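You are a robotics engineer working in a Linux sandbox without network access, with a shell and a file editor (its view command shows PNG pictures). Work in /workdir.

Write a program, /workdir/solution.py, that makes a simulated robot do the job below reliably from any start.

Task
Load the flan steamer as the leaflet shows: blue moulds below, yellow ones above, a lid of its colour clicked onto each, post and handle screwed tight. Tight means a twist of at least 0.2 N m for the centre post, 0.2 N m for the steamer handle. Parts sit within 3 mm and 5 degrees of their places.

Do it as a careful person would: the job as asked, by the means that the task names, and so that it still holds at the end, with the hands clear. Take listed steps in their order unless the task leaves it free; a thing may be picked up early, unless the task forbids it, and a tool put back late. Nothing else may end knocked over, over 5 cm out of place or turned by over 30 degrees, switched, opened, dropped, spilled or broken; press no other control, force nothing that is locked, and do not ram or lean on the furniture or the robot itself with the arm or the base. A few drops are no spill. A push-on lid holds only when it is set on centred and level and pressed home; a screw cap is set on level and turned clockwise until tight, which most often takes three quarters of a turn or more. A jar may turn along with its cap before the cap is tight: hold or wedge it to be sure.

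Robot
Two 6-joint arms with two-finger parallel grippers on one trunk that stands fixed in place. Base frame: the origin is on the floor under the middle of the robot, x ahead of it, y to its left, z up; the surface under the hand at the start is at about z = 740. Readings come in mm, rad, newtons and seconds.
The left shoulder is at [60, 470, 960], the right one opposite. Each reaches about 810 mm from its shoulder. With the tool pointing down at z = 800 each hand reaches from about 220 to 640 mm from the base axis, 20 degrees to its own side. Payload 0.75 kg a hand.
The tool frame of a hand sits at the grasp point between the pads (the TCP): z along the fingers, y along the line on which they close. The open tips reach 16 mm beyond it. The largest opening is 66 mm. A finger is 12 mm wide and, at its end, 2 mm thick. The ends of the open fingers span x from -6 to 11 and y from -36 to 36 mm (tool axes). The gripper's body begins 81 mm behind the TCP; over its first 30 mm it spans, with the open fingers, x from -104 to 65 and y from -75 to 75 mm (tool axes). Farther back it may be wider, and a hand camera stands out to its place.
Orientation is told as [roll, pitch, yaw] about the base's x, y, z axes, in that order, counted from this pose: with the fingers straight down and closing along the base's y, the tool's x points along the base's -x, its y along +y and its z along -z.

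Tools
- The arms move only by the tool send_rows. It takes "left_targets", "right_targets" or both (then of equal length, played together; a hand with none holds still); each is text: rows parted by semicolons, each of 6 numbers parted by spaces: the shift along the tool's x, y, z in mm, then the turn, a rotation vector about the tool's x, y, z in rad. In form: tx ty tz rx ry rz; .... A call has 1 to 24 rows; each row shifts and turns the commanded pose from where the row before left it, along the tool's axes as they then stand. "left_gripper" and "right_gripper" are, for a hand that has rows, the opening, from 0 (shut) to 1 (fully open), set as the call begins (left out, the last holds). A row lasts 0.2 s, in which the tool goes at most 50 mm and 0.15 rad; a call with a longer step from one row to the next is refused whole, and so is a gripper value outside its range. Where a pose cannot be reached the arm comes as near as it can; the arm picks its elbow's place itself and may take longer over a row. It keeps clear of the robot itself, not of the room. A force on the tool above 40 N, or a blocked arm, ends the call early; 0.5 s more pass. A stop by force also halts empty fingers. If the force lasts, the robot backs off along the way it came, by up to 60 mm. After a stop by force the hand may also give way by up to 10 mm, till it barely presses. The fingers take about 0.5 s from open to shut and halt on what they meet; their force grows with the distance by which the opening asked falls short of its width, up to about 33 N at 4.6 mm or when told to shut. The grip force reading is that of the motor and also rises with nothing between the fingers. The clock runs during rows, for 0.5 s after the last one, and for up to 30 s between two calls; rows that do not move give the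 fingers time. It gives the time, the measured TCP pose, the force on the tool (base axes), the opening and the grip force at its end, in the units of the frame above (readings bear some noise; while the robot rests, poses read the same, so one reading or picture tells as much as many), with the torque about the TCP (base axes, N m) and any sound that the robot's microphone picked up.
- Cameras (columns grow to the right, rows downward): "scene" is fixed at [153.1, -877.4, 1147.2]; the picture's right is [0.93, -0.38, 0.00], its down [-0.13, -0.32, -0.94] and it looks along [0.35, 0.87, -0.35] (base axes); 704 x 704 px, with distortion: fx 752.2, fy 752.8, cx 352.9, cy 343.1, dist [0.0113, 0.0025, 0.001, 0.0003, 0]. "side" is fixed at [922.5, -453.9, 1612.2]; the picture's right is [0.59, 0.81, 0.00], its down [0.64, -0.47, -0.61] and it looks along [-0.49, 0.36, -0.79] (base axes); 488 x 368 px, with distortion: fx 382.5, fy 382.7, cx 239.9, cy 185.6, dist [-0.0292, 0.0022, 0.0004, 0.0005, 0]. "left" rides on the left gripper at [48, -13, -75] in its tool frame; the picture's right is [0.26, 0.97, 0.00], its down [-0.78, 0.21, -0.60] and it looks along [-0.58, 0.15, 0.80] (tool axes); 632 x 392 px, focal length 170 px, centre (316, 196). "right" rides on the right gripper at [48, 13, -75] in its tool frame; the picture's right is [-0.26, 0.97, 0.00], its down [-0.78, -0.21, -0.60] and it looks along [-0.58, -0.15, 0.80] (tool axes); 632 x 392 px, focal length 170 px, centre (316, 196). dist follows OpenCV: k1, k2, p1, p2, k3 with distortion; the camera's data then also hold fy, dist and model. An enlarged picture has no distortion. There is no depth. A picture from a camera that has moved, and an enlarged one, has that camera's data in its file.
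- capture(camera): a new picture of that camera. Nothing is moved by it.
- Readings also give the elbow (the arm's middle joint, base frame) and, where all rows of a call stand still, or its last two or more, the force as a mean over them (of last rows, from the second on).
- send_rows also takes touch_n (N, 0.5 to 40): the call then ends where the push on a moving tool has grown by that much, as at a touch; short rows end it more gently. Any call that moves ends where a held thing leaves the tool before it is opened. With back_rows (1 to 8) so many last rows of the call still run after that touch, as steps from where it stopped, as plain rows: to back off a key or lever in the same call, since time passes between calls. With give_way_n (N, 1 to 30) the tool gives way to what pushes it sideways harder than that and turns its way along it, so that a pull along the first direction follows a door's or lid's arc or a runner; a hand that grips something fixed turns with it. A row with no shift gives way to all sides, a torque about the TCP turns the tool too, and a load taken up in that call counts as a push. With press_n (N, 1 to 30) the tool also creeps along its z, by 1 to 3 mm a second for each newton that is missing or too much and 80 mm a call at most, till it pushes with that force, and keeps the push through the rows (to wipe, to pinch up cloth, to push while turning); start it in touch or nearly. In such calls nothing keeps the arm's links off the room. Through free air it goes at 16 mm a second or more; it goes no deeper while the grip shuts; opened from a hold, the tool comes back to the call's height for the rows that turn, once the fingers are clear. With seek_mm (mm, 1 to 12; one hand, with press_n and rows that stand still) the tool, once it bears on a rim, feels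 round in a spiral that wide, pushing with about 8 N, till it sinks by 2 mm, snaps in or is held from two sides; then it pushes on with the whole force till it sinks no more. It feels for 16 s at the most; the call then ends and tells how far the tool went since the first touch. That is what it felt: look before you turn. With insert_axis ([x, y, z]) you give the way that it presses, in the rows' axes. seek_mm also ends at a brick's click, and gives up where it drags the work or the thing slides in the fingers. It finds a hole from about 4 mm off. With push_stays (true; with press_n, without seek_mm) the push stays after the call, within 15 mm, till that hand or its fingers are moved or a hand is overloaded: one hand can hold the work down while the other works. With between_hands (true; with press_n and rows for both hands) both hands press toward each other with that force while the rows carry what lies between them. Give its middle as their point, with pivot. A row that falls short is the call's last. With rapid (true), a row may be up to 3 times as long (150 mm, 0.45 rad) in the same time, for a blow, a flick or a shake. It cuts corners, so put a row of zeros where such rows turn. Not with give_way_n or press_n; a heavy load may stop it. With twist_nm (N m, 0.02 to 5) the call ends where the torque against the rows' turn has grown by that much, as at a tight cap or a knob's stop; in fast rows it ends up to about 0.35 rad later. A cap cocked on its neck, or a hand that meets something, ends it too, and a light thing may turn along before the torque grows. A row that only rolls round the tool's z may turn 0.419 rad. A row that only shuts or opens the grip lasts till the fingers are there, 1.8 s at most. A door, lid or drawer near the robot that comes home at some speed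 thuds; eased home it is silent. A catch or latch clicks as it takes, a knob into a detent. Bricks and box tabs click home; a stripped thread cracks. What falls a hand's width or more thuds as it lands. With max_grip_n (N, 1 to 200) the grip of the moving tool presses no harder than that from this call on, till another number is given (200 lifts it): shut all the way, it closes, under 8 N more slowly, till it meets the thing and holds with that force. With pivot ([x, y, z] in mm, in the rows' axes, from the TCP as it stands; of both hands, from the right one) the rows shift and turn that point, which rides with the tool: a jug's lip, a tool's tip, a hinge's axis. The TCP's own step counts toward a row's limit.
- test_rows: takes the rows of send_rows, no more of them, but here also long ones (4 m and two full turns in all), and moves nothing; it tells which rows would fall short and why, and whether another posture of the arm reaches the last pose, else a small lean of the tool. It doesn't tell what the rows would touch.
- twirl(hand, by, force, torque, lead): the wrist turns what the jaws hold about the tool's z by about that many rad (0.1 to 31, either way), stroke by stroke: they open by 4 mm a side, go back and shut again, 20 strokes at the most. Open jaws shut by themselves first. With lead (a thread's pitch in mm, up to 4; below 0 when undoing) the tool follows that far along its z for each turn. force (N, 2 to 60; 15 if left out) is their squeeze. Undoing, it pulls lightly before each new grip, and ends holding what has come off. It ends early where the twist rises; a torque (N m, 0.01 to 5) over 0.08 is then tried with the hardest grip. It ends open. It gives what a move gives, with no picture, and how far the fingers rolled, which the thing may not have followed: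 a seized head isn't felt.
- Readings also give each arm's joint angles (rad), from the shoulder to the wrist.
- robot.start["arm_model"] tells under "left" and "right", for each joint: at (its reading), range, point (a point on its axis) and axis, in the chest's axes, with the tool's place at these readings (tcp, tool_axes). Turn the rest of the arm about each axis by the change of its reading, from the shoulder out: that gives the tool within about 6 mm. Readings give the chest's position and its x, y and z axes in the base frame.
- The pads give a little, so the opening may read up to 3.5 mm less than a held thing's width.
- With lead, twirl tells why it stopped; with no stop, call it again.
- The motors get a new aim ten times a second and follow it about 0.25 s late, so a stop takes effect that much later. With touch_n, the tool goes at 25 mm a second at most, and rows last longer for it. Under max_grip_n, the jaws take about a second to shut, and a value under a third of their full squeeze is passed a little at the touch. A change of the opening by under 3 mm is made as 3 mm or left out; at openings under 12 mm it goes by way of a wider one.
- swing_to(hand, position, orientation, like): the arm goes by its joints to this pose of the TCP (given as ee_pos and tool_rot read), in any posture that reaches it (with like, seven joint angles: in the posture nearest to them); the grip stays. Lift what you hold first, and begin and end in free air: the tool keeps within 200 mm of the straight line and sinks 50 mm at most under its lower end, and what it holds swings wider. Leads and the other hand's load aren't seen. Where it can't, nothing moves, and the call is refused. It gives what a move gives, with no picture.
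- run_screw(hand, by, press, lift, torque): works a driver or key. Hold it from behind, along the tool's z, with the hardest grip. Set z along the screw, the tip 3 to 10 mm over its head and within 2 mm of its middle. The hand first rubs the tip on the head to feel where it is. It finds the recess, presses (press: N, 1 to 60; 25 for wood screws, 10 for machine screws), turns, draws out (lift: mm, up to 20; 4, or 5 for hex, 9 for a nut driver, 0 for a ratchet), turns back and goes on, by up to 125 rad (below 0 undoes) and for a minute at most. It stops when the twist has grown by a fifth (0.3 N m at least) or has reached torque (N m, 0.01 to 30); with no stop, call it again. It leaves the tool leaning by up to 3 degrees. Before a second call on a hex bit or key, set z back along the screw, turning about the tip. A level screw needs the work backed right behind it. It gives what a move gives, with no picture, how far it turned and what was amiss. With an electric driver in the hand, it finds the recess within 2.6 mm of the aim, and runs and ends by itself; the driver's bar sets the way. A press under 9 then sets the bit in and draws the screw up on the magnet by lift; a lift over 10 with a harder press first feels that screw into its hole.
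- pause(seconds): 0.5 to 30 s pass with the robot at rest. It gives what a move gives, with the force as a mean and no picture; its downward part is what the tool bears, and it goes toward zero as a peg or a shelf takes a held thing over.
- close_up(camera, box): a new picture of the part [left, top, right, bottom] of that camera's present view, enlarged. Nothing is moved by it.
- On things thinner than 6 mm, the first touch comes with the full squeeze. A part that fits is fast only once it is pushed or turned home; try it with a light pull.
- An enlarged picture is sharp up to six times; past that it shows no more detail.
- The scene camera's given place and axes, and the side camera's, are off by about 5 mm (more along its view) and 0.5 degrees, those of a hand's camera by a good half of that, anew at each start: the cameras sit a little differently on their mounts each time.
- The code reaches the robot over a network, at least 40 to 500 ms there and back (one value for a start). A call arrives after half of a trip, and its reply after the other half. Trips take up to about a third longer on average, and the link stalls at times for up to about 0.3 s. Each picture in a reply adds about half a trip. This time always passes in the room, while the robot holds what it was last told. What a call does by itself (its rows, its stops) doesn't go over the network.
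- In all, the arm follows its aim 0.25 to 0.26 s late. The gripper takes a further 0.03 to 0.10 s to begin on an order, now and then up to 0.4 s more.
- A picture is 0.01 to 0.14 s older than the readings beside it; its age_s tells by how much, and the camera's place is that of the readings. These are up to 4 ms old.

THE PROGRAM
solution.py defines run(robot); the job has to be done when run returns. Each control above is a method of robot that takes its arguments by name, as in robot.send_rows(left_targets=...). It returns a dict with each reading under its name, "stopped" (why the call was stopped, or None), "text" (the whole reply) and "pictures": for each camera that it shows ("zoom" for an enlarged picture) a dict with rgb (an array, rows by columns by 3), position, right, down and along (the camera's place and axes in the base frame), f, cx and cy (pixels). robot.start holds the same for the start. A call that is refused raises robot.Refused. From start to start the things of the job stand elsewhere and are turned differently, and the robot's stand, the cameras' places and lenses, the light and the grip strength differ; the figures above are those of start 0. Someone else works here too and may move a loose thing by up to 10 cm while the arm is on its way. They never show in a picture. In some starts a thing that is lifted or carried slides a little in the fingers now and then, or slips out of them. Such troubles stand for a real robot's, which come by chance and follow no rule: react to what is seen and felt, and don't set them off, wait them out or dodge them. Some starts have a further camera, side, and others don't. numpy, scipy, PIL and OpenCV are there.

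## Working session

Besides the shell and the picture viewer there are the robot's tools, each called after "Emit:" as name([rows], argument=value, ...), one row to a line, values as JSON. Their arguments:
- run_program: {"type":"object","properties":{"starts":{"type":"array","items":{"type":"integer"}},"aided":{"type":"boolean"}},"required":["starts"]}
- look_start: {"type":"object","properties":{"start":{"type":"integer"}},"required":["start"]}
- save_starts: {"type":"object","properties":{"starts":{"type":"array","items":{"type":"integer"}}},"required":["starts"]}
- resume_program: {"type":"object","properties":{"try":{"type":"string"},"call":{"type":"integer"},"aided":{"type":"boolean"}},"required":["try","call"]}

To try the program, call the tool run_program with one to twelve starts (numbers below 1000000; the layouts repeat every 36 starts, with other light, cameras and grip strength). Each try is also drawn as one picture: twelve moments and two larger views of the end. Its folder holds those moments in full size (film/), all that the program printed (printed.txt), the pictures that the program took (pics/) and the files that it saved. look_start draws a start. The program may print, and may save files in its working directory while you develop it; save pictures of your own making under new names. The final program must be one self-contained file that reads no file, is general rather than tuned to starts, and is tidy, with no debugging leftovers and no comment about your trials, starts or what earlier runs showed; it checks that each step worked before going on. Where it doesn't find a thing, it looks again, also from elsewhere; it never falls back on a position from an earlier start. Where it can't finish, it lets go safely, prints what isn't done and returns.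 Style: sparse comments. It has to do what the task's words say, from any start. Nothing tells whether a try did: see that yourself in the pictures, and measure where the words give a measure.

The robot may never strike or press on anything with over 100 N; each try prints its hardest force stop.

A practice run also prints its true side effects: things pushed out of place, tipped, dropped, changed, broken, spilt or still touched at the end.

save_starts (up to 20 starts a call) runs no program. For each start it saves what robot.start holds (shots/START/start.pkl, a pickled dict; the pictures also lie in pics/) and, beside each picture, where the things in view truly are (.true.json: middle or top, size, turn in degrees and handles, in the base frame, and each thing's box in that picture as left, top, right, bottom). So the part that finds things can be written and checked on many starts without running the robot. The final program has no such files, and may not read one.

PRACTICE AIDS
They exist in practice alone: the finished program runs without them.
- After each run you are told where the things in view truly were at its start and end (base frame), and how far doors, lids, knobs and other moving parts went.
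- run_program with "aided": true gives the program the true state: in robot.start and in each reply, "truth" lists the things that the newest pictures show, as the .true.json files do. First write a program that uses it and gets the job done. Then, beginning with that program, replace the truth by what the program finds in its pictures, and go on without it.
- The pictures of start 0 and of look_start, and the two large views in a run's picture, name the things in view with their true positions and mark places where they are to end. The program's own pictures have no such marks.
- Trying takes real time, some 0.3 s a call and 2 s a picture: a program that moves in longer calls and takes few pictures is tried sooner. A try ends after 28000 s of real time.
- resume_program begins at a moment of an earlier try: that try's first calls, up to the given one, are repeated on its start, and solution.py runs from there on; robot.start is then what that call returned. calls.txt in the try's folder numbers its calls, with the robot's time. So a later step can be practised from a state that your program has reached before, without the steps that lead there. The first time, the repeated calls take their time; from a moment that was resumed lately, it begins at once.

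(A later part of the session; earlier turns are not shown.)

```bash
cd /workdir; sed -n 620,1130p solution.py
```

```text
            half = size / zoom / 2
            middle = np.clip((uv.min(0) + uv.max(0)) / 2, half, size - half)
            box = [int(round(v)) for v in (*(middle - half), *(middle + half))]
            picture = self.robot.close_up(camera=self.name, box=box)["pictures"]["zoom"]
        else:
            picture = self.robot.capture(camera=self.name)["pictures"][self.name]
        return View(picture, camera, [apply(self.hand, cloud) for cloud in blinds(self.width)])

    def lag(self, q, rising):
        """How far each joint's command lies from the joint, as friction and weight hold it back."""
        lever = apart(self.chain(q)[2][4], self.shoulder)
        up, down = [4.5, -0.016 * lever, -2, 2.5, 3, 5], [-4.5, -0.07 * lever, -19, -2.5, -3, -5]
        return np.where(rising, up, down) * 1e-3 + np.where(rising, self.extra_lag[1], self.extra_lag[0])

    def sync(self, q=None):
        """Sets the commanded pose outright, which rows then count from."""
        q = self.q if q is None else q
        aim = q + (self.lag(q, True) + self.lag(q, False)) / 2
        pose = frame(-self.origin) @ self.fk(aim)
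        R = pose[:3, :3] @ DOWN
        angles = [np.arctan2(R[2, 1], R[2, 2]), -np.arcsin(R[2, 0]), np.arctan2(R[1, 0], R[0, 0])]
        reply = self.robot.swing_to(hand=self.name, position=pose[:3, 3].tolist(),
                                    orientation=[float(a) for a in angles], like=np.insert(q, 2, 0).tolist())
        self.aim = aim
        self.take(reply)

    def untwist(self):
        """Takes an arm that has got into a bad posture up into free air and swings it into an easy one."""
        for _ in range(int(max(TABLE + 300 - self.hand[2, 3], 0) / 40)):
            rows = "%.2f %.2f %.2f 0 0 0" % tuple(40 * UP @ self.hand[:3, :3])
            self.take(self.robot.send_rows(**{self.name + "_targets": rows}))
        bearing = self.bearing(self.hand[:3, 3])
        self.sync(self.posture(frame(self.shoulder + polar(400, bearing, 80), tool_axes(bearing, 0))))

    def send(self, rows, width=None, **options):
        if width is not None:
            options[self.name + "_gripper"] = float(np.clip(width / FULL_WIDTH, 0, 1))
        options[self.name + "_targets"] = "; ".join(" ".join(f"{v:.5f}" for v in row) for row in rows)
        reply = self.take(self.robot.send_rows(**options))
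        if reply["stopped"]:
            self.aim = self.q.copy()
        if self.load and self.width < 0.6 * self.load.kind.width:
            raise Trouble(f"the {self.load.kind.name} slipped out of the fingers")
        if reply["stopped"] and "torque" not in str(reply["stopped"]):
            raise Stopped(f"the {self.name} hand was {reply['stopped']}")
        if "out of reach" in reply["text"]:
            raise Stopped(f"the {self.name} hand fell short")
        return reply

    def play(self, rows, width, **options):
        """Sends any number of rows; tells whether all were run."""
        return not any(self.send(rows[k:k + 24], width, **options)["stopped"] for k in range(0, len(rows), 24))

    def grip(self, width, rows=1, **options):
        return self.send(np.zeros((rows, 6)), width, **options)

    def path(self, goals, pace):
        """Joint readings along straight lines through the goals, one for each row, or None."""
        path, pose = [self.q], self.hand
        for goal in goals:
            step = difference(goal, pose)
            n = int(np.ceil(max(np.linalg.norm(step[:3]) / pace, np.linalg.norm(step[3:]) / 0.14, 1)))
            parts = [*np.arange(n + 1) / n]
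            while len(parts) > 1:
                q = self.ik(blend(pose, goal, parts[1]), path[-1])
                if q is not None and np.abs(q - path[-1]).max() > 0.25 and parts[1] - parts[0] > 0.1 / n:
                    parts.insert(1, (parts[0] + parts[1]) / 2)
                elif self.allows(q, 0.1):
                    path, parts = [*path, q], parts[1:]
                else:
                    return None
            pose = goal
        return path[1:]

    def move(self, *goals, pace=40.0, focus=TIP, width=None, free=True, twist=0.0, **options):
        """Moves through the goals, placing the point `focus` of the hand as exactly as the joints allow.

        `twist` is a torque about the vertical (N m) that the joints have to bear on the way."""
        path = self.path(goals, pace)
        if path is None:
            raise Short(f"the {self.name} hand can't reach {goals[-1][:3, 3].round()}")
        # The wrist's joints stick and slip, so small turns are left out and the others make up for them.
        idle = np.abs(np.array(path) - self.q).max(0) < [0, 0, 0, 0.01, 0.01, 0.015]
        for q in path:
            J = self.jacobian(q + self.offsets, apply(self.fk(q + self.offsets), focus))[:3]
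            q[:3] += np.linalg.solve(J[:, :3], J @ (idle * (q - self.q)))
            q[idle] = self.q[idle]
        at, first, rows, rising, moved = self.q.copy(), self.q, [], np.zeros(6, bool), np.zeros(6)
        for q in path:
            going = np.abs(q - at) > 0.0009
            moved = np.where(going & (rising != (q > at)), 0, moved) + going * np.abs(q - at)
            rising, at = np.where(going, q > at, rising), np.where(going, q, at)
            aim = np.where(going, q + self.lag(q, rising) + 1e3 * twist * self.chain(q)[1][:, 2] / STIFFNESS, self.aim)
            rows += self.rows(self.fk(self.aim), self.fk(aim))
            self.aim = aim
        if self.play(rows + [np.zeros(6)], width, **options) and free:
            miss = np.clip(at - self.q, -0.012, 0.012) * np.where(moved > 0.012, 0.35, 0.1 * (moved > 0))
            self.extra_lag += miss * np.where([~rising, rising], 1, 0.25)

    def roll(self, angle, width=None, pace=0.41, **options):
        """Turns the last joint alone; clockwise from above for a hand that points down."""
        n = int(abs(angle) / pace) + 1
        self.aim = self.aim - [0, 0, 0, 0, 0, self.side * angle]
        self.play([[0, 0, 0, 0, 0, angle / n]] * n + [np.zeros(6)], width, **options)

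    def push(self, force, focus=TIP, rows=3):
        """Bears on what the point `focus` of the hand touches with this force, by the joints' own springiness."""
        torque = force @ self.jacobian(self.q + self.offsets, apply(self.hand, focus))[:3]
        rising, falling = self.lag(self.q, True), self.lag(self.q, False)
        share = 0.5 + 0.5 * np.tanh(torque / STIFFNESS / 0.02)
        aim = self.q + share * rising + (1 - share) * falling + torque / STIFFNESS
        rows, self.aim = self.rows(self.fk(self.aim), self.fk(aim), rows), aim
        return self.send(rows)

    @staticmethod
    def rows(A, B, least=1):
        step = difference(B, A)
        n = max(int(max(np.linalg.norm(step[:3]) / 49.5, np.linalg.norm(step[3:]) / 0.148)) + 1, least)
        return [(step.reshape(2, 3) @ blend(A, B, k / n)[:3, :3]).ravel() / n for k in range(n)]


# ---------------------------------------------------------------- the things on the table

class Kind:
    """A sort of part: where it is pinched, its width there, the opening for it, how deep its seat takes it,
    and the leans (degrees) at which it may lie after a fall."""

    def __init__(self, name, shape, count, pinch=0.0, pad=TIP, width=0.0, gape=0.0, engage=0.0, leans=()):
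        self.name, self.shape, self.count, self.leans = name, shape, count, np.array(leans) * DEG
        self.pinch, self.pad, self.width, self.gape, self.engage = pinch, np.array(pad), width, gape, engage


PAN_KIND, STAND_KIND = Kind("pan", PAN, 1), Kind("stand", STAND, 0)
RACK_KIND = Kind("rack", RACK, 2, 14, (2.5, 0, 8), 21, 38, STUD, (0, 12, 24))
MOULD_KINDS = {c: Kind(c + " mould", MOULDS[c], 3, 40, (2.5, 0, 4), 55, 66, 6.5, (0, 20, 40, 62, 82, 110))
               for c in MOULDS}
LID_KINDS = {c: Kind(c + " lid", LIDS[c], 3, 21.5, (2.5, 0, 8.5), 15, 38, 4.7, (0, 20, 40, 62, 146)) for c in LIDS}
POST_KIND = Kind("post", POST, 1, 60, (0, 0, 6), 28, 48, 7, (0, 20, 55, 82, 108))
HANDLE_KIND = Kind("handle", HANDLE, 1, 63, (0, 0, 6), 34, 54, 7, (0, 20, 55, 82, 108))
SCREWS = (POST_KIND, HANDLE_KIND)
STAND_TOP, PEG_SPACING, THREAD, LID_REST, LID_HOME = TABLE + 14, 81.0, 4.0, 40.3, 39.0
ARM_SPAN, PLAY = 755.0, 1.8

# What gives each kind away in a wide picture: a hue, as a ring or disc at some height.
SIGNS = [("grey", (0, 80), 4, [RACK_KIND]),
         ("yellow", (0, 30), 22, [MOULD_KINDS["yellow"], LID_KINDS["yellow"]]),
         ("blue", (0, 30), 20, [MOULD_KINDS["blue"], LID_KINDS["blue"]]),
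         ("grey", (23, 31), MOULD_HEIGHT, [MOULD_KINDS["blue"]]),  # from above, only the rim shows
         ("dark", (0, 18), 78, [HANDLE_KIND]), ("grey", (0, 16), 50, [POST_KIND])]
KINDS = list(dict.fromkeys(kind for *_, kinds in SIGNS for kind in kinds))


class Thing:
    """`floor`: the height at which it is known to stand level; `base`: the part that bears it, at the point `home`."""

    def __init__(self, kind, pose, floor=None):
        self.kind, self.shape, self.pose, self.floor = kind, kind.shape, pose, floor
        self.base, self.home, self.held = None, None, None
        self.aligned_with, self.trims, self.turned, self.tight = 0, 0, 0.0, False

    @property
    def at(self):
        return self.pose[:3, 3]

    @property
    def middle(self):
        return apply(self.pose, self.shape.height / 2 * UP)

    def level(self):
        return self.pose if self.floor is None else upright([*self.at[:2], self.floor], yaw_of(self.pose))

    def cloud(self, margin=0.0, pose=None):
        points = self.shape.outline
        spread = np.sign(points - [0, 0, self.shape.height / 2]) * UP + points * [1, 1, 0] / np.hypot(
            points[:, :1], points[:, 1:2])
        return apply(self.pose if pose is None else pose, points + margin * spread)

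    def pillars(self):
        """Upright columns (x, y, radius, top) that enclose the thing."""
        lean = lean_of(self.pose)
        if lean > 6 * DEG:
            points = self.cloud()
            return np.c_[points[:, :2], np.full(len(points), 7), points[:, 2]]
        circles = self.shape.circles[self.shape.circles[:, 2] > 3.95]
        centres = apply(self.pose, circles[:, [0, 1, 3]])
        columns = np.c_[centres[:, :2], np.maximum(circles[:, 2], 8), centres[:, 2] + circles[:, 2] * np.sin(lean)]
        if self.kind is PAN_KIND:
            columns = np.r_[columns, [[*apply(self.pose, (x, y, 0))[:2], 20, TABLE + 24]
                                      for x in (-15, 15) for y in (-98, 98)]]
        return columns


def pillars(things, floor=TABLE):
    return np.concatenate([[[0, 0, 1e4, floor]], *(t.pillars() for t in things)])


def headroom(points, columns, margin):
    """How far the points could sink before they meet a column that is within the margin of them."""
    aside = np.hypot(points[:, :1] - columns[:, 0], points[:, 1:2] - columns[:, 1]) - columns[:, 2]
    return np.where(aside < margin, points[:, 2:] - columns[:, 3], np.inf).min()


def ramped(heights, way):
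    """The heights along a way, raised so that they have no dips and no slope of over 45 degrees."""
    heights = np.minimum(np.maximum.accumulate(heights), np.maximum.accumulate(heights[::-1])[::-1])
    return (heights - np.abs(way[:, None] - way)).max(1)


def swung(A, B, turn, part):
    """The hand's axes on the way from A to B, turning about the vertical by `turn` in all."""
    return rot(UP * turn * part) @ blend(A, frame(R=rot(-UP * turn)) @ B, part)[:3, :3]


def at_depths(view, pose, rises):
    """The pose shifted along the line of sight, by these heights."""
    ray = view.pose[:3, 3] - pose[:3, 3]
    return [frame(ray / ray[2] * rise) @ pose for rise in rises]


class Bench:
    """What is known of the things on the table, and the looking and travelling between them."""

    def __init__(self, robot):
        self.robot = robot
        self.left, self.right = self.arms = Arm(robot, "left"), Arm(robot, "right")
        self.things, self.parked, self.tuned, self.lost, self.doubts = [], [], [], {}, []

    def all(self, kind):
        return [t for t in self.things if t.kind is kind]

    def loose(self, kind):
        return [t for t in self.all(kind) if t.base is None]

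    def missing(self, kind):
        return len(self.all(kind)) < kind.count

    @property
    def pan(self):
        return self.all(PAN_KIND)[0]

    def nearest_arm(self, point):
        return min(self.arms, key=lambda arm: apart(arm.shoulder, point))

    def family(self, root):
        return [root] + [member for t in self.things if t.base is root for member in self.family(t)]

    def around(self, point, *but, within=330):
        return [t for t in self.things if t not in but and apart(t.at, point) < within]

    def forget(self, thing):
        self.things.remove(thing)
        fall = max(headroom(thing.cloud(), pillars(self.things), -6), 0)
        self.lost[thing.kind] = [thing.middle - fall * UP, *self.lost.get(thing.kind, [])[:1]]

    def doubt(self, thing, words):
        """Forgets a thing that isn't what or where it seemed; the same find has to be clearer the next time."""
        self.forget(thing)
        self.doubts.append(thing)
        return Trouble(words)

    # ---- travelling

    def travel(self, arm, goal, width=None, **options):
        """Takes the hand to the goal, over all that stands or might have been put in between."""
        for other in self.arms:
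            if other is not arm and other not in self.parked:
                self.park(other)
        self.parked = [other for other in self.parked if other is not arm]
        self.cross(arm, goal, width, **options)

    def park(self, arm):
        self.cross(arm, frame((300, 540 * arm.side, TABLE + 270), tool_axes(0.3 * arm.side, 0)), FULL_WIDTH)
        self.parked.append(arm)

    def cross(self, arm, goal, width, **options):
        start, load = arm.hand, arm.load
        cloud = hand_cloud(max(arm.width, width or 0))
        cloud = np.r_[cloud, load.cloud(0, load.held)] if load else cloud
        columns = pillars([t for t in self.things if t is not load], TABLE + MOULD_HEIGHT - 2)
        for course in self.courses(arm, goal):
            poses = [raised(pose, -pose[2, 3]) for pose in course]
            need = np.array([12 - headroom(np.r_[apply(pose, cloud), arm.forearm(pose)], columns, 18 if load else 28)
                             for pose in poses])
            if not load:
                need = np.maximum(need + 10, min(TABLE + 90, max(start[2, 3], goal[2, 3])))
            need = np.array([need[max(k - 2, 0):k + 3].max() for k in range(0, len(poses), 3)])
            way = np.cumsum([0] + [apart(a[:3, 3], b[:3, 3]) for a, b in zip(poses[::3], poses[3::3])])
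            ends = np.r_[start[2, 3], np.zeros(len(way) - 2), goal[2, 3]]
            low, high = ramped(need, way), ramped(np.maximum(need, ends), way)
            for least in (high, np.maximum(high, TABLE + 130), np.maximum(high, TABLE + 220),
                          np.linspace(ends[0], ends[-1], len(way)), min(ends[0], ends[-1])):
                heights = np.maximum(low, least)
                stops = [raised(pose, height) for pose, height in zip(poses[::3], heights)]
                level = np.abs(heights - ends) < 2
                stops = stops[int(level[0]):len(stops) - int(level[-1])] + [goal]
                if arm.path(stops, 48):
                    return arm.move(*stops, pace=48, width=width, **options)
        raise Short(f"the {arm.name} hand has no way to {goal[:3, 3].round()}")

    @staticmethod
    def courses(arm, goal):
        """Ways to the goal as seen from above, with three poses to a row: straight, then by the joints."""
        start, end = arm.hand, arm.posture(goal)
        corners = [start[:2, 3], goal[:2, 3]]
        if apart(*corners) > 130:  # keep in front of the leaflet
            corners[1:1] = [(600, y) for x, y in corners if x > 610]
        corners = np.array(corners)
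        marks = np.r_[0, np.cumsum(np.linalg.norm(np.diff(corners, axis=0), axis=1) + 1e-6)]
        pace, short = (32 if arm.load else 44), wrap(azimuth_of(goal) - azimuth_of(start))
        pitch = np.linalg.norm(rotvec(swung(start, goal, short, 0).T @ rot(-UP * short) @ goal[:3, :3]))
        for turn in (short, short - np.sign(short) * 2 * np.pi, None)[:2 + (end is not None)]:
            angle = np.abs(end - arm.q).max() if turn is None else np.hypot(turn, pitch)
            parts = np.linspace(0, 1, 3 * int(max(marks[-1] / pace, angle / 0.135) + 1) + 1)
            yield [frame([*(np.interp(part * marks[-1], marks, c) for c in corners.T), 0],
                         arm.fk(arm.q + part * (end - arm.q) + arm.offsets)[:3, :3] if turn is None
                         else swung(start, goal, turn, part)) for part in parts]

    def look_from(self, arm, point, height, swing=0.0):
        """Brings the point on the table into the free part of the hand camera's view; tells if that was possible."""
        for tilt in np.array([12, 25, 0, 38, 50]) * DEG:
            R = tool_axes(arm.bearing(point) + swing, tilt)
            ray = R @ [-0.17, 0, 1]
            goal = frame([*point[:2], TABLE] + ray * height / ray[2] - R @ arm.mount[:3, 3], R)
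            if arm.reaches(goal):
                self.travel(arm, goal, FULL_WIDTH)
                return True
        return False

    # ---- looking

    def fit(self, view, thing, guess, **options):
        others = [(t.shape, t.pose) for t in self.around(guess[:3, 3], thing, within=190)]
        return Fit(view, guess, alone(thing.shape), others, **options)

    def sight(self, arm, thing, search, learn=True):
        """Looks where exactly a loose thing stands; one that has gone is forgotten."""
        level, screw = thing.floor is not None, thing.kind in SCREWS
        spread = (6, 5, 0.1, 0.1) if not level else (6, 2, 0.005, 0.05) if screw else (6, 4, 0.015, 0.05)
        view = arm.view(thing.cloud(search + 4, thing.level()))
        fit = best_of((self.fit(view, thing, guess, spread=spread, search=span,
                                search_yaw=0.1 * (thing.kind is RACK_KIND and span > 10))
                       for guess in at_depths(view, thing.level(), (0,) if screw else (0, 6, -6, 12))
                       for span in sorted({search, min(search, 9) if screw else search})), 0.6 if screw else 0.8)
        faint = thing.kind is POST_KIND and apart(fit.pose[:3, 3], thing.at) < 15
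        if not fit.good(0.35 if faint else 0.5 if screw else 0.6) or fit.share < 0.85 and fit.mismatch() > 0.4:
            raise self.doubt(thing, f"the {thing.kind.name} is not where it was")
        thing.pose = arm.calibrate(fit, thing.floor) @ fit.pose if learn and level and not screw else fit.pose

    def fit_group(self, view, root, guess, spread, search=0.0, search_yaw=0.0):
        """Fits a part of the steamer with all that it bears."""
        members = self.family(root)
        others = [(t.shape, t.pose) for t in self.around(root.at, *members, within=260)]
        return Fit(view, guess, [(t.shape, inv(root.pose) @ t.pose) for t in members], others, spread, search, search_yaw)

    def fit_family(self, view, root, search, steady=False):
        """A loose rack may have tipped on its hub, unless it is evenly loaded and untouched (`steady`)."""
        rack, again = root.kind is RACK_KIND, search < 5
        spread = (5, 2 if again else 4, 0.004 if steady else 0.03, 0.04 if rack else 0.001)
        fit = lambda guess: self.fit_group(view, root, guess, spread, search, 0.07 * rack)
        last = upright(root.at, yaw_of(root.pose)) if steady else root.pose
        best = best_of(map(fit, [last] * again + at_depths(view, root.level(), (0, -5, 5))), 0.78, 0.09 * again)
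        if rack and best.share < 0.6:
            tipped = [nudged(root.level(), np.r_[0, 0, 0, polar(4 * DEG, a * DEG)]) for a in range(0, 360, 60)]
            best = best_of(chain([best], map(fit, tipped)), 0.78, 0.05)
        return best

    def sight_family(self, arm, view, root, search, learn=False, steady=False):
        fit, before = self.fit_family(view, root, search, steady), root.pose
        if fit.good(0.4, 40):
            self.carry_along(root, fit.pose)
            if root.kind is RACK_KIND and sum(self.settle(view, t) for t in self.things if t.base is root) > 0.4:
                fit = self.fit_group(view, root, root.pose, (3, 3, 0.004 if steady else 0.02, 0.03), 1)
        if fit.good(0.5, 40):
            return self.carry_along(root, arm.calibrate(fit, root.floor) @ fit.pose if learn else fit.pose)
        self.carry_along(root, before)
        if search > 5:
            self.tuned = [other for other in self.tuned if other is not arm]
            raise Trouble("the steamer is not where it was")

    def settle(self, view, thing):
        """Follows a mould or a screw within its play on the rack; tells how far it had moved."""
        fit, rack = self.fit_group(view, thing, thing.pose, (0.8, 0.4, 0.005, 0.001), 2.5), thing.base
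        if not fit.good(0.45, 40):
            return 0
        play = (apply(inv(rack.pose), fit.pose[:3, 3]) - thing.home) * [1, 1, 0]
        shift = apply(rack.pose, thing.home + play / max(np.linalg.norm(play) / PLAY, 1)) - thing.at
        for member in self.family(thing):
            member.pose = frame(shift) @ member.pose
        return np.linalg.norm(shift)

    def carry_along(self, root, pose):
        members, change, shift = self.family(root), pose @ inv(root.pose), frame(pose[:3, 3] - root.at)
        for t in self.family(self.pan):
            t.pose = (change if t in members else shift) @ t.pose

    def sight_load(self, arm, view):
        """Looks how the load sits in the fingers; tells whether it was seen."""
        thing = arm.load
        thing.pose = arm.hand @ thing.held
        fit = self.fit(view, thing, thing.pose, spread=(1.5, 1.2, 0.012, 0.03), search=2)
        if not fit.good(0.75):
            slid = best_of((self.fit(view, thing, raised(thing.pose, -drop), spread=(3, 3, 0.08, 0.08), search=5,
                                     search_yaw=0.5 * (thing.kind is RACK_KIND)) for drop in (0, 4, -5, 8, -10)), 0.85)
            fit = slid if slid.share > fit.share + 0.12 else fit
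        if fit.good(0.53):
            thing.pose, thing.held = fit.pose, inv(arm.hand) @ fit.pose
        return fit.good(0.53)

    # ---- searching

    def survey(self):
        for arm in self.arms:
            arm.find_mount(self.robot.start["pictures"][arm.name])
            arm.sync()
        self.sweep([(550, 130, 320), (400, 250, 330), (370, 500, 320), (600, 520, 320), (450, -90, 340),
                    (370, -270, 320), (580, -330, 320)], KINDS)

    def sweep(self, spots, kinds, tipped=False):
        """Looks at these spots (x, y, height, swing) and then all over the table, until the kinds are complete."""
        grid = [(x, y, 300, swing) for swing in (0, 0.7) for y in (570, 340, 100, -120, -340) for x in (350, 640)]
        for k, (x, y, *manner) in enumerate(spots + grid):
            if not any(self.missing(kind) for kind in kinds):
                return
            arm = self.nearest_arm((x, y))
            self.tune(arm)
            if self.look_from(arm, (x, y), *manner):
                self.scan(arm, kinds, tipped, thorough=tipped or k >= len(spots))

    def search(self, kind):
        spots = [(x + dx, y + dy, 270, swing) for x, y, _ in self.lost.get(kind, [])
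                 for dx, dy, swing in ((0, 0, 0), (70, 70, 0.9), (70, -70, -0.9), (-90, 0, 0))]
        self.sweep(spots, [kind, HANDLE_KIND] if kind is POST_KIND else [kind], True)

    def scan(self, arm, wanted, tipped, thorough):
        """Takes a closer look at all that might be one of the missing things."""
        wide = arm.view()
        for hue, radii, height, kinds in SIGNS:
            tried, misses = [], 0
            while misses < 2 + thorough and any(k in wanted and self.missing(k) for k in kinds):
                if kinds == [POST_KIND] and (self.post_by_stand(arm) or not thorough):
                    break
                wide.pose = arm.hand @ arm.mount
                known = [t.cloud(7) for t in self.things if hue not in LIDS or t.kind in kinds]
                seeds = [seed for seed in wide.blobs(hue, radii, TABLE + height, known)
                         if apart(seed, self.nearest_arm(seed).shoulder) < ARM_SPAN + 45 * (kinds[0] in SCREWS)
                         and apart(seed, wide.pose[:3, 3]) < (160 if radii[0] else 330 + 150 * thorough)]
                for spot in [spot for k in kinds if self.missing(k) for spot in self.lost.get(k, [])[::-1]]:
                    seeds = sorted(seeds + [spot] * int(wide.sees(spot[None])[0]), key=lambda s: apart(s, spot) > 130)
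                seeds = [seed for seed in seeds if all(apart(seed, other) > 25 for other in tried)]
                if not seeds:
                    break
                tried.append(seeds[0])
                misses += not self.examine(arm, seeds[0], kinds, tipped)

    def review(self, arm):
        """Looks whether a mould or a lid has come to lie near the hand since the table was last seen."""
        wide, point, count = arm.view(), arm.hand[:3, 3], len(self.things)
        for hue, radii, height, kinds in SIGNS[1:3]:
            for seed in wide.blobs(hue, radii, TABLE + height, [t.cloud(15) for t in self.things])[:3]:
                if apart(seed, point) < 170 and apart(seed, self.nearest_arm(seed).shoulder) < ARM_SPAN:
                    self.examine(arm, seed, kinds, False)
        if len(self.things) > count:
            raise Trouble(f"a {self.things[-1].kind.name} has been moved")

    def tune(self, arm):
        """Finds the pan, which tells how the hand really stands and ties the two arms' measures together."""
        middle = (450, 80) if self.missing(PAN_KIND) else self.pan.at
        for swing, height in ((0, 330), (0.5, 300), (-0.5, 400), (0, 440)):
            if arm in self.tuned:
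                return
            if self.look_from(arm, middle, height, swing):
                if not arm.mount_found:
                    arm.find_mount(self.robot.capture(camera=arm.name)["pictures"][arm.name])
                for seed in arm.view().blobs("red", (86, 100), TABLE + 20, [])[:2]:
                    if self.find_pan(arm, seed):
                        break
        if arm not in self.tuned:
            raise Trouble("the pan can't be found")

    def find_pan(self, arm, seed):
        view, at = arm.view(seed + block((-135, -135, 0), (135, 135, 0), 90)), seed
        others = [] if self.missing(PAN_KIND) else [(t.shape, t.pose) for t in self.family(self.pan)[1:]]
        for lean in (0.08, 0.03):
            shift = frame((at - self.pan.at) * [1, 1, 0]) if others else None
            fit = max((Fit(view, guess, alone(PAN), [(shape, shift @ pose) for shape, pose in others],
                           (15, 250 * lean, lean, 0.001), 400 * lean)
                       for guess in at_depths(view, upright([*at[:2], TABLE]), np.arange(-2, 3) * 100 * lean)),
                      key=lambda f: f.share)
            if not fit.good(0.55, 80 if others else 200):
                return False
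            at = (arm.calibrate(fit, TABLE) @ fit.pose)[:3, 3]
            view.pose = arm.hand @ arm.mount
        if self.missing(PAN_KIND):
            self.things.append(Thing(PAN_KIND, upright(at), TABLE))
            self.pan.pose = upright(at, self.heading(view))
        elif apart(at, self.pan.at) < 25 and not others:
            arm.shift((self.pan.at - at) * [1, 1, 0])
        else:
            self.carry_along(self.pan, upright(at, yaw_of(self.pan.pose)))
            self.carry_along(self.pan, upright(at, self.heading(view)))
        self.tuned.append(arm)
        return True

    def heading(self, view):
        """The direction square to the pan's ears; where they are hidden, the one last seen."""
        points = np.array([self.pan.at + polar(r, a * DEG, 22) for r in (103, 106, 109) for a in range(360)])
        outside = np.isinf(view.cast(view.project(points), [(t.shape, t.pose) for t in self.family(self.pan)])[0])
        red = (view.sample(view.tinted("red") - 0.5, points) * outside).reshape(6, 180).mean(0)
        score = sum(np.roll(red, k) * np.clip((14.3 - abs(k)) / 2, -1, 1) for k in range(-30, 31))
        near = np.roll(score, 5 - score.argmax())[:11]
        if near[5] < 6 or near[5] - max(near[0], near[10]) < 1.4:
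```

```bash
cd /workdir; sed -n 1130,1460p solution.py
```

```text
        if near[5] < 6 or near[5] - max(near[0], near[10]) < 1.4:
            return yaw_of(self.pan.pose)
        return wrap((score.argmax() - 90 + (near[6] - near[4]) / (4 * near[5] - 2 * near[4] - 2 * near[6] + 1e-9)) * DEG, np.pi)

    def examine(self, arm, seed, kinds, tipped):
        reach = max(max(k.shape.radius, k.shape.height * (0.8 if tipped else 0.5)) for k in kinds) + 38
        view = arm.view(seed + block((-reach, -reach, -15), (reach, reach, 25), 300))
        found = [self.recognise(view, Thing(kind, np.eye(4)), seed, tipped) for kind in kinds]
        score, fit, thing = max(found, key=lambda item: item[0])
        doubts = sum(t.kind is thing.kind and apart(t.at, fit.pose[:3, 3]) < 20 for t in self.doubts)
        least = 0.58 if thing.kind not in SCREWS else 0.48 if thing.floor else 0.63
        if score < least + 0.08 * doubts + 0.12 * (not self.missing(thing.kind)):
            return False
        learn = thing.floor is not None and thing.kind not in SCREWS
        thing.pose = arm.calibrate(fit, thing.floor) @ fit.pose if learn else fit.pose
        if not learn:
            thing.pose, = at_depths(view, thing.pose, [max(TABLE - thing.cloud()[:, 2].min(), 0)])
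        self.things = [t for t in self.things if t not in self.loose(thing.kind) or apart(t.at, thing.at) > 35] + [thing]
        return True

    def recognise(self, view, thing, seed, tipped):
        """How well the thing explains what is seen toward the seed: standing, else in any pose of rest."""
        kind, eye, screw = thing.kind, view.pose[:3, 3], thing.kind in SCREWS
        ray = (seed - eye) / (seed[2] - eye[2])
        rate = lambda fit, strict=1.0: (fit.share - strict * fit.mismatch()) * min(1, fit.count / 70)
        turn = 60 * DEG * (kind is RACK_KIND)
        floor = STAND_TOP if screw and self.over_stand(seed) else TABLE
        middle = seed + ray * (floor + 0.75 * thing.shape.height - seed[2]) * screw
        fit = self.fit(view, thing, upright([*middle[:2], floor]), search=32, search_yaw=turn,
                       spread=(8, 3, 0.01, 0.1) if screw else (8, 5, 0.025, 0.1))
        score, thing.floor = rate(fit, 0.5), floor
        if not tipped or score > 0.72 - 0.1 * screw and lean_of(fit.pose) < 2 * DEG and abs(fit.pose[2, 3] - floor) < 4:
            return score, fit, thing
        columns, fits = pillars(self.around(seed, within=260)), []
        centre = (kind.pinch if screw else thing.shape.height / 2) * UP
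        for lean in kind.leans:
            for direction in np.linspace(0, 2 * np.pi, max(int(18 * np.sin(lean)), 1), endpoint=False):
                R = rot(polar(lean, direction)) @ rot(UP * yaw_of(fit.pose))
                poses = [frame(seed + ray * (z - seed[2]) - R @ centre, R) for z in np.arange(TABLE, TABLE + 230, 3)]
                free = np.array([headroom(thing.cloud(0, pose), columns, -6) > -2 for pose in poses])
                fits += [self.fit(view, thing, poses[k + 1], spread=(8, 8, 0.2, 0.2), search=60 if screw else 15,
                                  search_yaw=0.17 * (screw and np.sin(lean) > 0.5))
                         for k in np.flatnonzero(free[1:] & ~free[:-1])[:3 - screw]]
        for other in sorted(fits, key=rate)[-6:]:
            other = self.fit(view, thing, other.pose, spread=(8, 8, 0.2, 0.2), search=6, search_yaw=turn)
            cloud, lean = thing.cloud(0, other.pose), lean_of(other.pose)
            propped = headroom(cloud, pillars(self.things, 0), 10) < 15
            at_rest = np.abs(lean / DEG - [0, 83, 108 if screw else 146, 180]).min() < 9 and cloud[:, 2].min() < TABLE + 15
            rating = rate(other) - 0.15 * (lean > 125 * DEG)
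            if (propped or at_rest) and cloud[:, 2].min() > TABLE - 12 and rating > score + 0.05 * bool(thing.floor):
                score, fit, thing.floor = rating, other, None
        return score, fit, thing

    def over_stand(self, point):
        return all(apart(point, apply(stand.pose, (PEG_SPACING / 2, 0, 0))) < 75 for stand in self.all(STAND_KIND))

    def post_by_stand(self, arm):
        """The post stands on the other peg of the wooden stand that bears the handle."""
        for handle in self.loose(HANDLE_KIND):
            if handle.floor != STAND_TOP or POST_KIND in self.lost and self.all(STAND_KIND):
                continue
            view = arm.view(handle.at + block((-120, -120, 0), (120, 120, 70), 300))
            angles, board = np.arange(0, 360, 2) * DEG, block((10, -20, 0), (100, 20, 0), 5)
            pine = view.tinted("pine") - 0.3
            scores = [view.sample(pine, apply(upright(handle.level()[:3, 3], a), board)).mean() for a in angles]
            stand = upright(handle.level()[:3, 3] * [1, 1, 0] + TABLE * UP, angles[np.argmax(scores)])
            post = Thing(POST_KIND, upright(apply(stand, (PEG_SPACING, 0, STAND_TOP - TABLE))), STAND_TOP)
            fit = self.fit(view, post, post.pose, spread=(5, 2, 0.005, 0.1), search=12)
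            if max(scores) > 0.1:
                post.pose = fit.pose if fit.good(0.45) else post.pose
                self.things = [t for t in self.things if t.kind is not STAND_KIND] + [post, Thing(STAND_KIND, stand)]
                return True
        return False


# ---------------------------------------------------------------- the job

TILTS = np.array([15, 10, 20, 5, 25, 0, 30, 35, 40, 45, 50, 55, -15, -25, -35, -45]) * DEG
LYING, LYING_TILTS = 82 * DEG, np.array([90, 75, 105, 60, 120, -90, -75, -105, -60, -120]) * DEG
TURNS = np.arange(72) * 5 * DEG
COSTS = (1.15, 2.0, 4.0, 12.0)
NUDGES = [np.zeros(3), *(polar(r, a) for r, n in ((1.8, 6), (3.6, 10)) for a in np.arange(n) * 2 * np.pi / n)]
STOREYS = (("blue", POST_KIND), ("yellow", HANDLE_KIND))
FULL_KIND = Kind("full steamer", Shape((AXIS, (86, 0, "steel", 86, 158, "steel", 63, 174, "steel", 0, 174))), 0)
TIGHT = 0.24  # N m, with some to spare
FREE_RUN = 17.5  # rad of thread before a screw comes near its seat


def grasp_of(kind, tilt, turn=0.0):
    """The hand's pose in the frame of the thing that it pinches."""
    R = tool_axes(turn, tilt)
    return frame(kind.pinch * UP - R @ kind.pad, R)


def about(point, angle):
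    return upright(point, angle) @ frame(-point)


class Seat:
    """A place for a thing: on a part of the steamer or, with no base, on the table."""

    def __init__(self, kind, base, at, axes=np.eye(3)):
        self.kind, self.base, self.at, self.axes = kind, base, np.array(at, float), axes

    def pose(self, turn=0.0):
        pose = (self.base.pose if self.base else np.eye(4)) @ frame(self.at, self.axes @ rot(turn * UP))
        on_stud = self.base and self.kind in (RACK_KIND, *SCREWS)
        return upright(pose[:3, 3], yaw_of(pose)) if on_stud else pose

    def root(self):
        """The rack or pan by which the seat is found."""
        thing = self.base
        while thing.kind not in (RACK_KIND, PAN_KIND):
            thing = thing.base
        return thing

    def surroundings(self, margin):
        root, spot = self.root(), self.pose()[:3, 3]
        points = apply(root.pose, block((-84, -84, 0), (84, 84, 0), 14))
        return points[(np.hypot(*(points - spot).T[:2]) < 72 + margin) & (np.hypot(*(points - root.at).T[:2]) < 85 + margin)]

    def takes(self, pose, across=2.6, up=2.6, lean=5 * DEG):
        off = inv(self.pose()) @ pose
        return apart(off[:3, 3], (0, 0)) < across and abs(off[2, 3]) < up and lean_of(off) < lean


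class Job(Bench):
    handle_ready = False

    # ---- planning

    def fits(self, arm, hand, thing, pose, base, margin):
        """Whether the open hand can come down to this pose, where it holds the thing, and rise again."""
        if arm.stretch(hand) > REACH + 11:
            return False
        kind, there = thing.kind, Thing(thing.kind, pose)
        others = self.around(hand[:3, 3], thing, within=420)
        fingers = apply(hand, hand_cloud(kind.gape)[len(HAND_BODY):])
        body = np.r_[apply(hand, HAND_BODY), arm.forearm(hand)]
        in_room = (body @ [1, 0, -0.4] + 0.4 * TABLE < max(pose[0, 3] + 20, 650)).all()  # the leaflet leans back
        return (in_room and body[:, 1].max() < max(pose[1, 3] + 90, 700)
                and headroom(body, pillars([*others, there]), margin) > margin / 2
                and headroom(fingers, pillars(t for t in others if t is not base), margin / 3) > 0.5
                and arm.reaches(hand) and arm.reaches(raised(hand, thing.shape.height - kind.pinch + 48), 7))

    def posture(self, arm, thing, pose, grasp, base=None):
        """The cost and the angle of the easiest turn of the grasp about the thing's axis."""
        hands = np.array([pose @ upright((0, 0, 0), turn) @ grasp for turn in TURNS])
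        easy = tool_axes(arm.bearing(pose[:3, 3]), 15 * DEG)
        costs = np.arccos(np.clip(((hands[:, :3, :3] * easy).sum((1, 2)) - 1) / 2, -1, 1)) + 3 * np.abs(hands[:, 2, 1])
        order = [k for k in np.argsort(costs) if abs(hands[k, 2, 1]) < 0.22 and hands[k, 2, 2] < -0.5]
        for margin, extra in ((14, 0), (6, 1.0)):
            for k in order:
                if self.fits(arm, hands[k], thing, pose, base, margin):
                    return costs[k] + extra + max(arm.stretch(hands[k]) - 550, 0) / 150, TURNS[k]
        return np.inf, None

    def turn_at(self, arm, thing, seat, grasp):
        turn = self.posture(arm, thing, seat.pose(), grasp, seat.base)[1]
        if turn is None:
            raise Trouble(f"the {thing.kind.name} can't be set down with this grasp")
        return turn

    def plan(self, thing, seats, most, tilts=TILTS):
        """The best (arm, grasp, seat) that takes the thing straight to one of the seats below this cost, or None."""
        best = most, None
        for arm in self.arms:
            for tilt in tilts:
                if abs(tilt - TILTS[0]) >= best[0]:
                    continue
                cost, turn = self.posture(arm, thing, thing.level(), grasp_of(thing.kind, tilt))
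                for seat in seats if cost < best[0] else ():
                    total = cost + self.posture(arm, thing, seat.pose(), grasp_of(thing.kind, tilt), seat.base)[0]
                    if total < best[0]:
                        best = total, (arm, grasp_of(thing.kind, tilt, turn), seat)
        return best[1]

    def handy(self, thing, pose):
        """Whether the thing can be taken with ease, even past the full steamer; standing, by the arm nearest the pan."""
        self.things.append(Thing(FULL_KIND, self.pan.pose))
        point, tilts = (self.pan.at, (15, 25, 35)) if lean_of(pose) < 45 * DEG else (pose[:3, 3], (50, 55))
        arm = self.nearest_arm(point)
        easy = all(any(self.posture(arm, thing, frame(polar(extra, arm.bearing(pose[:3, 3]))) @ pose,
                                    grasp_of(thing.kind, tilt * DEG))[0] < 0.8 for tilt in tilts)
                   for extra in (20, 0))
        self.things.pop()
        return easy

    def spare_seats(self, thing, lying=False):
        """Free and handy places on the table, the best first; to lie there, the foot points toward the arm."""
        columns, shape = pillars(t for t in self.things if t is not thing)[1:], thing.shape
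        spots, tried = block((300, -200 - 220 * lying, TABLE), (600, 620, TABLE), 12), []
        room = (np.linalg.norm(spots[:, None, :2] - columns[:, :2], axis=2) - columns[:, 2]).min(1)
        room -= max(shape.radius, shape.height / 2 * lying)
        for k in np.argsort(np.linalg.norm(spots[:, :2] - thing.at[:2], axis=1) + 15 * np.maximum(55 - room, 0)):
            if room[k] > 14 and all(apart(spots[k], spot) > 35 for spot in tried):
                tried.append(spots[k])
                for swing in (0, 0.55, -0.55)[:1 + 2 * lying]:
                    R = rot(polar(LYING * lying, self.nearest_arm(spots[k]).bearing(spots[k]) + swing + np.pi / 2))
                    foot = spots[k] - R[:, 2] * [1, 1, 0] * shape.height / 2 - (shape.outline @ R[2]).min() * UP
                    if self.handy(thing, frame(foot, R)):
                        yield Seat(thing.kind, None, foot, R)

    # ---- moving a thing

    def take_hold(self, arm, thing, grasp, look):
        kind = thing.kind
        clear = thing.cloud()[:, 2].max() - apply(thing.pose @ grasp, TIP)[2] + 8
        self.travel(arm, raised(thing.level() @ grasp, clear + 30), kind.gape)
        look(30)
        if thing.base is None:
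            self.review(arm)
        for _ in range(3):
            arm.move(raised(thing.pose @ grasp, clear), pace=20)
            look(6)
            if apart(apply(arm.hand, TIP), apply(thing.pose @ grasp, TIP)) < 2.5:
                break
        arm.move(thing.pose @ grasp, pace=20)
        if arm.hand[2, 3] > (thing.pose @ grasp)[2, 3] + 6:  # the fingertips bear on something
            arm.move(raised(arm.hand, 2), free=False)

    def close(self, arm, thing):
        arm.grip(0, 2)
        if abs(arm.width - thing.kind.width) > 5.5:
            words = f"the fingers missed the {thing.kind.name}"
            raise Trouble(words) if thing.base else self.doubt(thing, words)

    def pick(self, arm, thing, grasp, learn=True):
        self.take_hold(arm, thing, grasp, lambda search: self.sight(arm, thing, search, learn))
        self.close(arm, thing)
        held = inv(arm.hand) @ thing.pose
        thing.held = frame((0, -apply(held, thing.kind.pinch * UP)[1], 0)) @ held
        arm.load, thing.floor = thing, None
        arm.move(raised(arm.hand, 25), pace=15)
        self.sight_load(arm, arm.view(thing.cloud(8, arm.hand @ thing.held)))

    def bring(self, arm, seat):
        """Takes the load to just above the seat; gives the function that tells the hand's pose for a height."""
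        thing = arm.load
        turn = self.turn_at(arm, thing, seat, inv(thing.held))
        goal = lambda height: raised(seat.pose(turn), height) @ inv(thing.held)
        self.travel(arm, goal(18 + thing.kind.engage if seat.base else 55), focus=thing.held[:3, 3])
        return goal

    def look_at_seat(self, arm, seat, search, touching=False):
        thing, root = arm.load, seat.root()
        view = arm.view(np.r_[seat.surroundings(search), thing.cloud(5, arm.hand @ thing.held)])
        seen = self.sight_load(arm, view)
        if thing.kind is not RACK_KIND:
            self.sight_family(arm, view, root, search, steady=len(self.family(root)) > 3 and not touching)
        elif search > 10:  # a rack hides its seat, so only a clear change counts
            fit = self.fit_family(view, root, search)
            if fit.good(0.6, 60) and apart(fit.pose[:3, 3], root.at) > 6:
                self.carry_along(root, fit.pose)
        return seen

    def insert(self, arm, seat):
        thing, engage = arm.load, arm.load.kind.engage
        goal = self.bring(arm, seat)
        self.look_at_seat(arm, seat, 30)
        for _ in range(4):
            arm.move(goal(engage + 4), pace=12, focus=thing.held[:3, 3])
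            self.look_at_seat(arm, seat, 3)
            if seat.takes(thing.pose, 0.9, engage + 8, 2 * DEG):
                break
        for k, nudge in enumerate(NUDGES if thing.kind is RACK_KIND else NUDGES[:7]):
            if k:
                arm.move(raised(arm.hand, 3), frame(nudge) @ goal(engage + 3), pace=8, focus=thing.held[:3, 3])
            for _ in range(2):
                arm.move(frame(nudge) @ goal(max(engage - 8, -2)), pace=6, focus=thing.held[:3, 3], free=False)
                miss = (arm.hand @ thing.held)[:3, 3] - seat.pose()[:3, 3]
                if miss[2] < engage - 2.8 or k or apart(miss, nudge) < 0.8:
                    break
                nudge = -miss * [1, 1, 0]
            if miss[2] < engage - 2.8:
                if engage > 8:
                    arm.move(frame(nudge) @ goal(-2), pace=8, focus=thing.held[:3, 3], free=False)
                if not self.look_at_seat(arm, seat, 3, True) and thing.kind in SCREWS:
                    break
                if seat.takes(thing.pose, 4, 3, 6 * DEG):
                    return
                arm.move(raised(arm.hand, engage + 3), pace=8, focus=thing.held[:3, 3])
                self.look_at_seat(arm, seat, 3)
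        raise Trouble(f"the {thing.kind.name} doesn't go into its place")

    def let_go(self, arm, thing):
        arm.load = None
        arm.grip(thing.kind.gape, 2)
        arm.move(raised(arm.hand, thing.shape.height - thing.kind.pinch + 40), pace=15)

    def set_aside(self, arm, seats):
        thing = arm.load
        for seat in seats:
            if self.posture(arm, thing, seat.pose(), inv(thing.held))[1] is not None:
                goal = self.bring(arm, seat)
                self.sight_load(arm, arm.view(thing.cloud(8, arm.hand @ thing.held)))
                self.review(arm)
                self.touch_down(arm, goal)
                thing.pose, thing.floor = arm.hand @ thing.held, TABLE if lean_of(seat.pose()) < DEG else None
                return self.let_go(arm, thing)
        self.touch_down(arm, lambda height, hand=arm.hand: raised(hand, height - headroom(
            thing.cloud(0, hand @ thing.held), pillars(t for t in self.things if t is not thing), 0)))
        thing.pose = arm.hand @ thing.held
        self.forget(thing)
        self.let_go(arm, thing)

    @staticmethod
    def touch_down(arm, goal):
        """Lowers the load in steps until the hand stays behind."""
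        for height in (7, 1, -4, -9, -14):
            arm.move(goal(height), pace=12, focus=arm.load.held[:3, 3], free=height > 5)
            if height < 5 and arm.hand[2, 3] - goal(height)[2, 3] > 2.8:
                break

    def relay(self, thing, most, lying=False):
        """Stands or lays a thing where it can be taken better; tells whether there was a way to, below this cost."""
        tilts = [tilt for tilt in (LYING_TILTS if lying else TILTS) if any(
            self.posture(arm, thing, thing.level(), grasp_of(thing.kind, tilt))[0] < most for arm in self.arms)]
        for seat in self.spare_seats(thing, lying) if tilts else ():
            plan = self.plan(thing, [seat], most, tilts)
            if plan:
                arm, grasp, _ = plan
                self.tune(arm)
                self.pick(arm, thing, grasp)
                self.set_aside(arm, chain([seat], self.spare_seats(thing, lying)))
                return True
        return False

    def bring_forward(self, handle):
        """The handle's stand may lie where the full steamer bars the way to it."""
        if handle.floor and not self.handy(handle, handle.level()):
```

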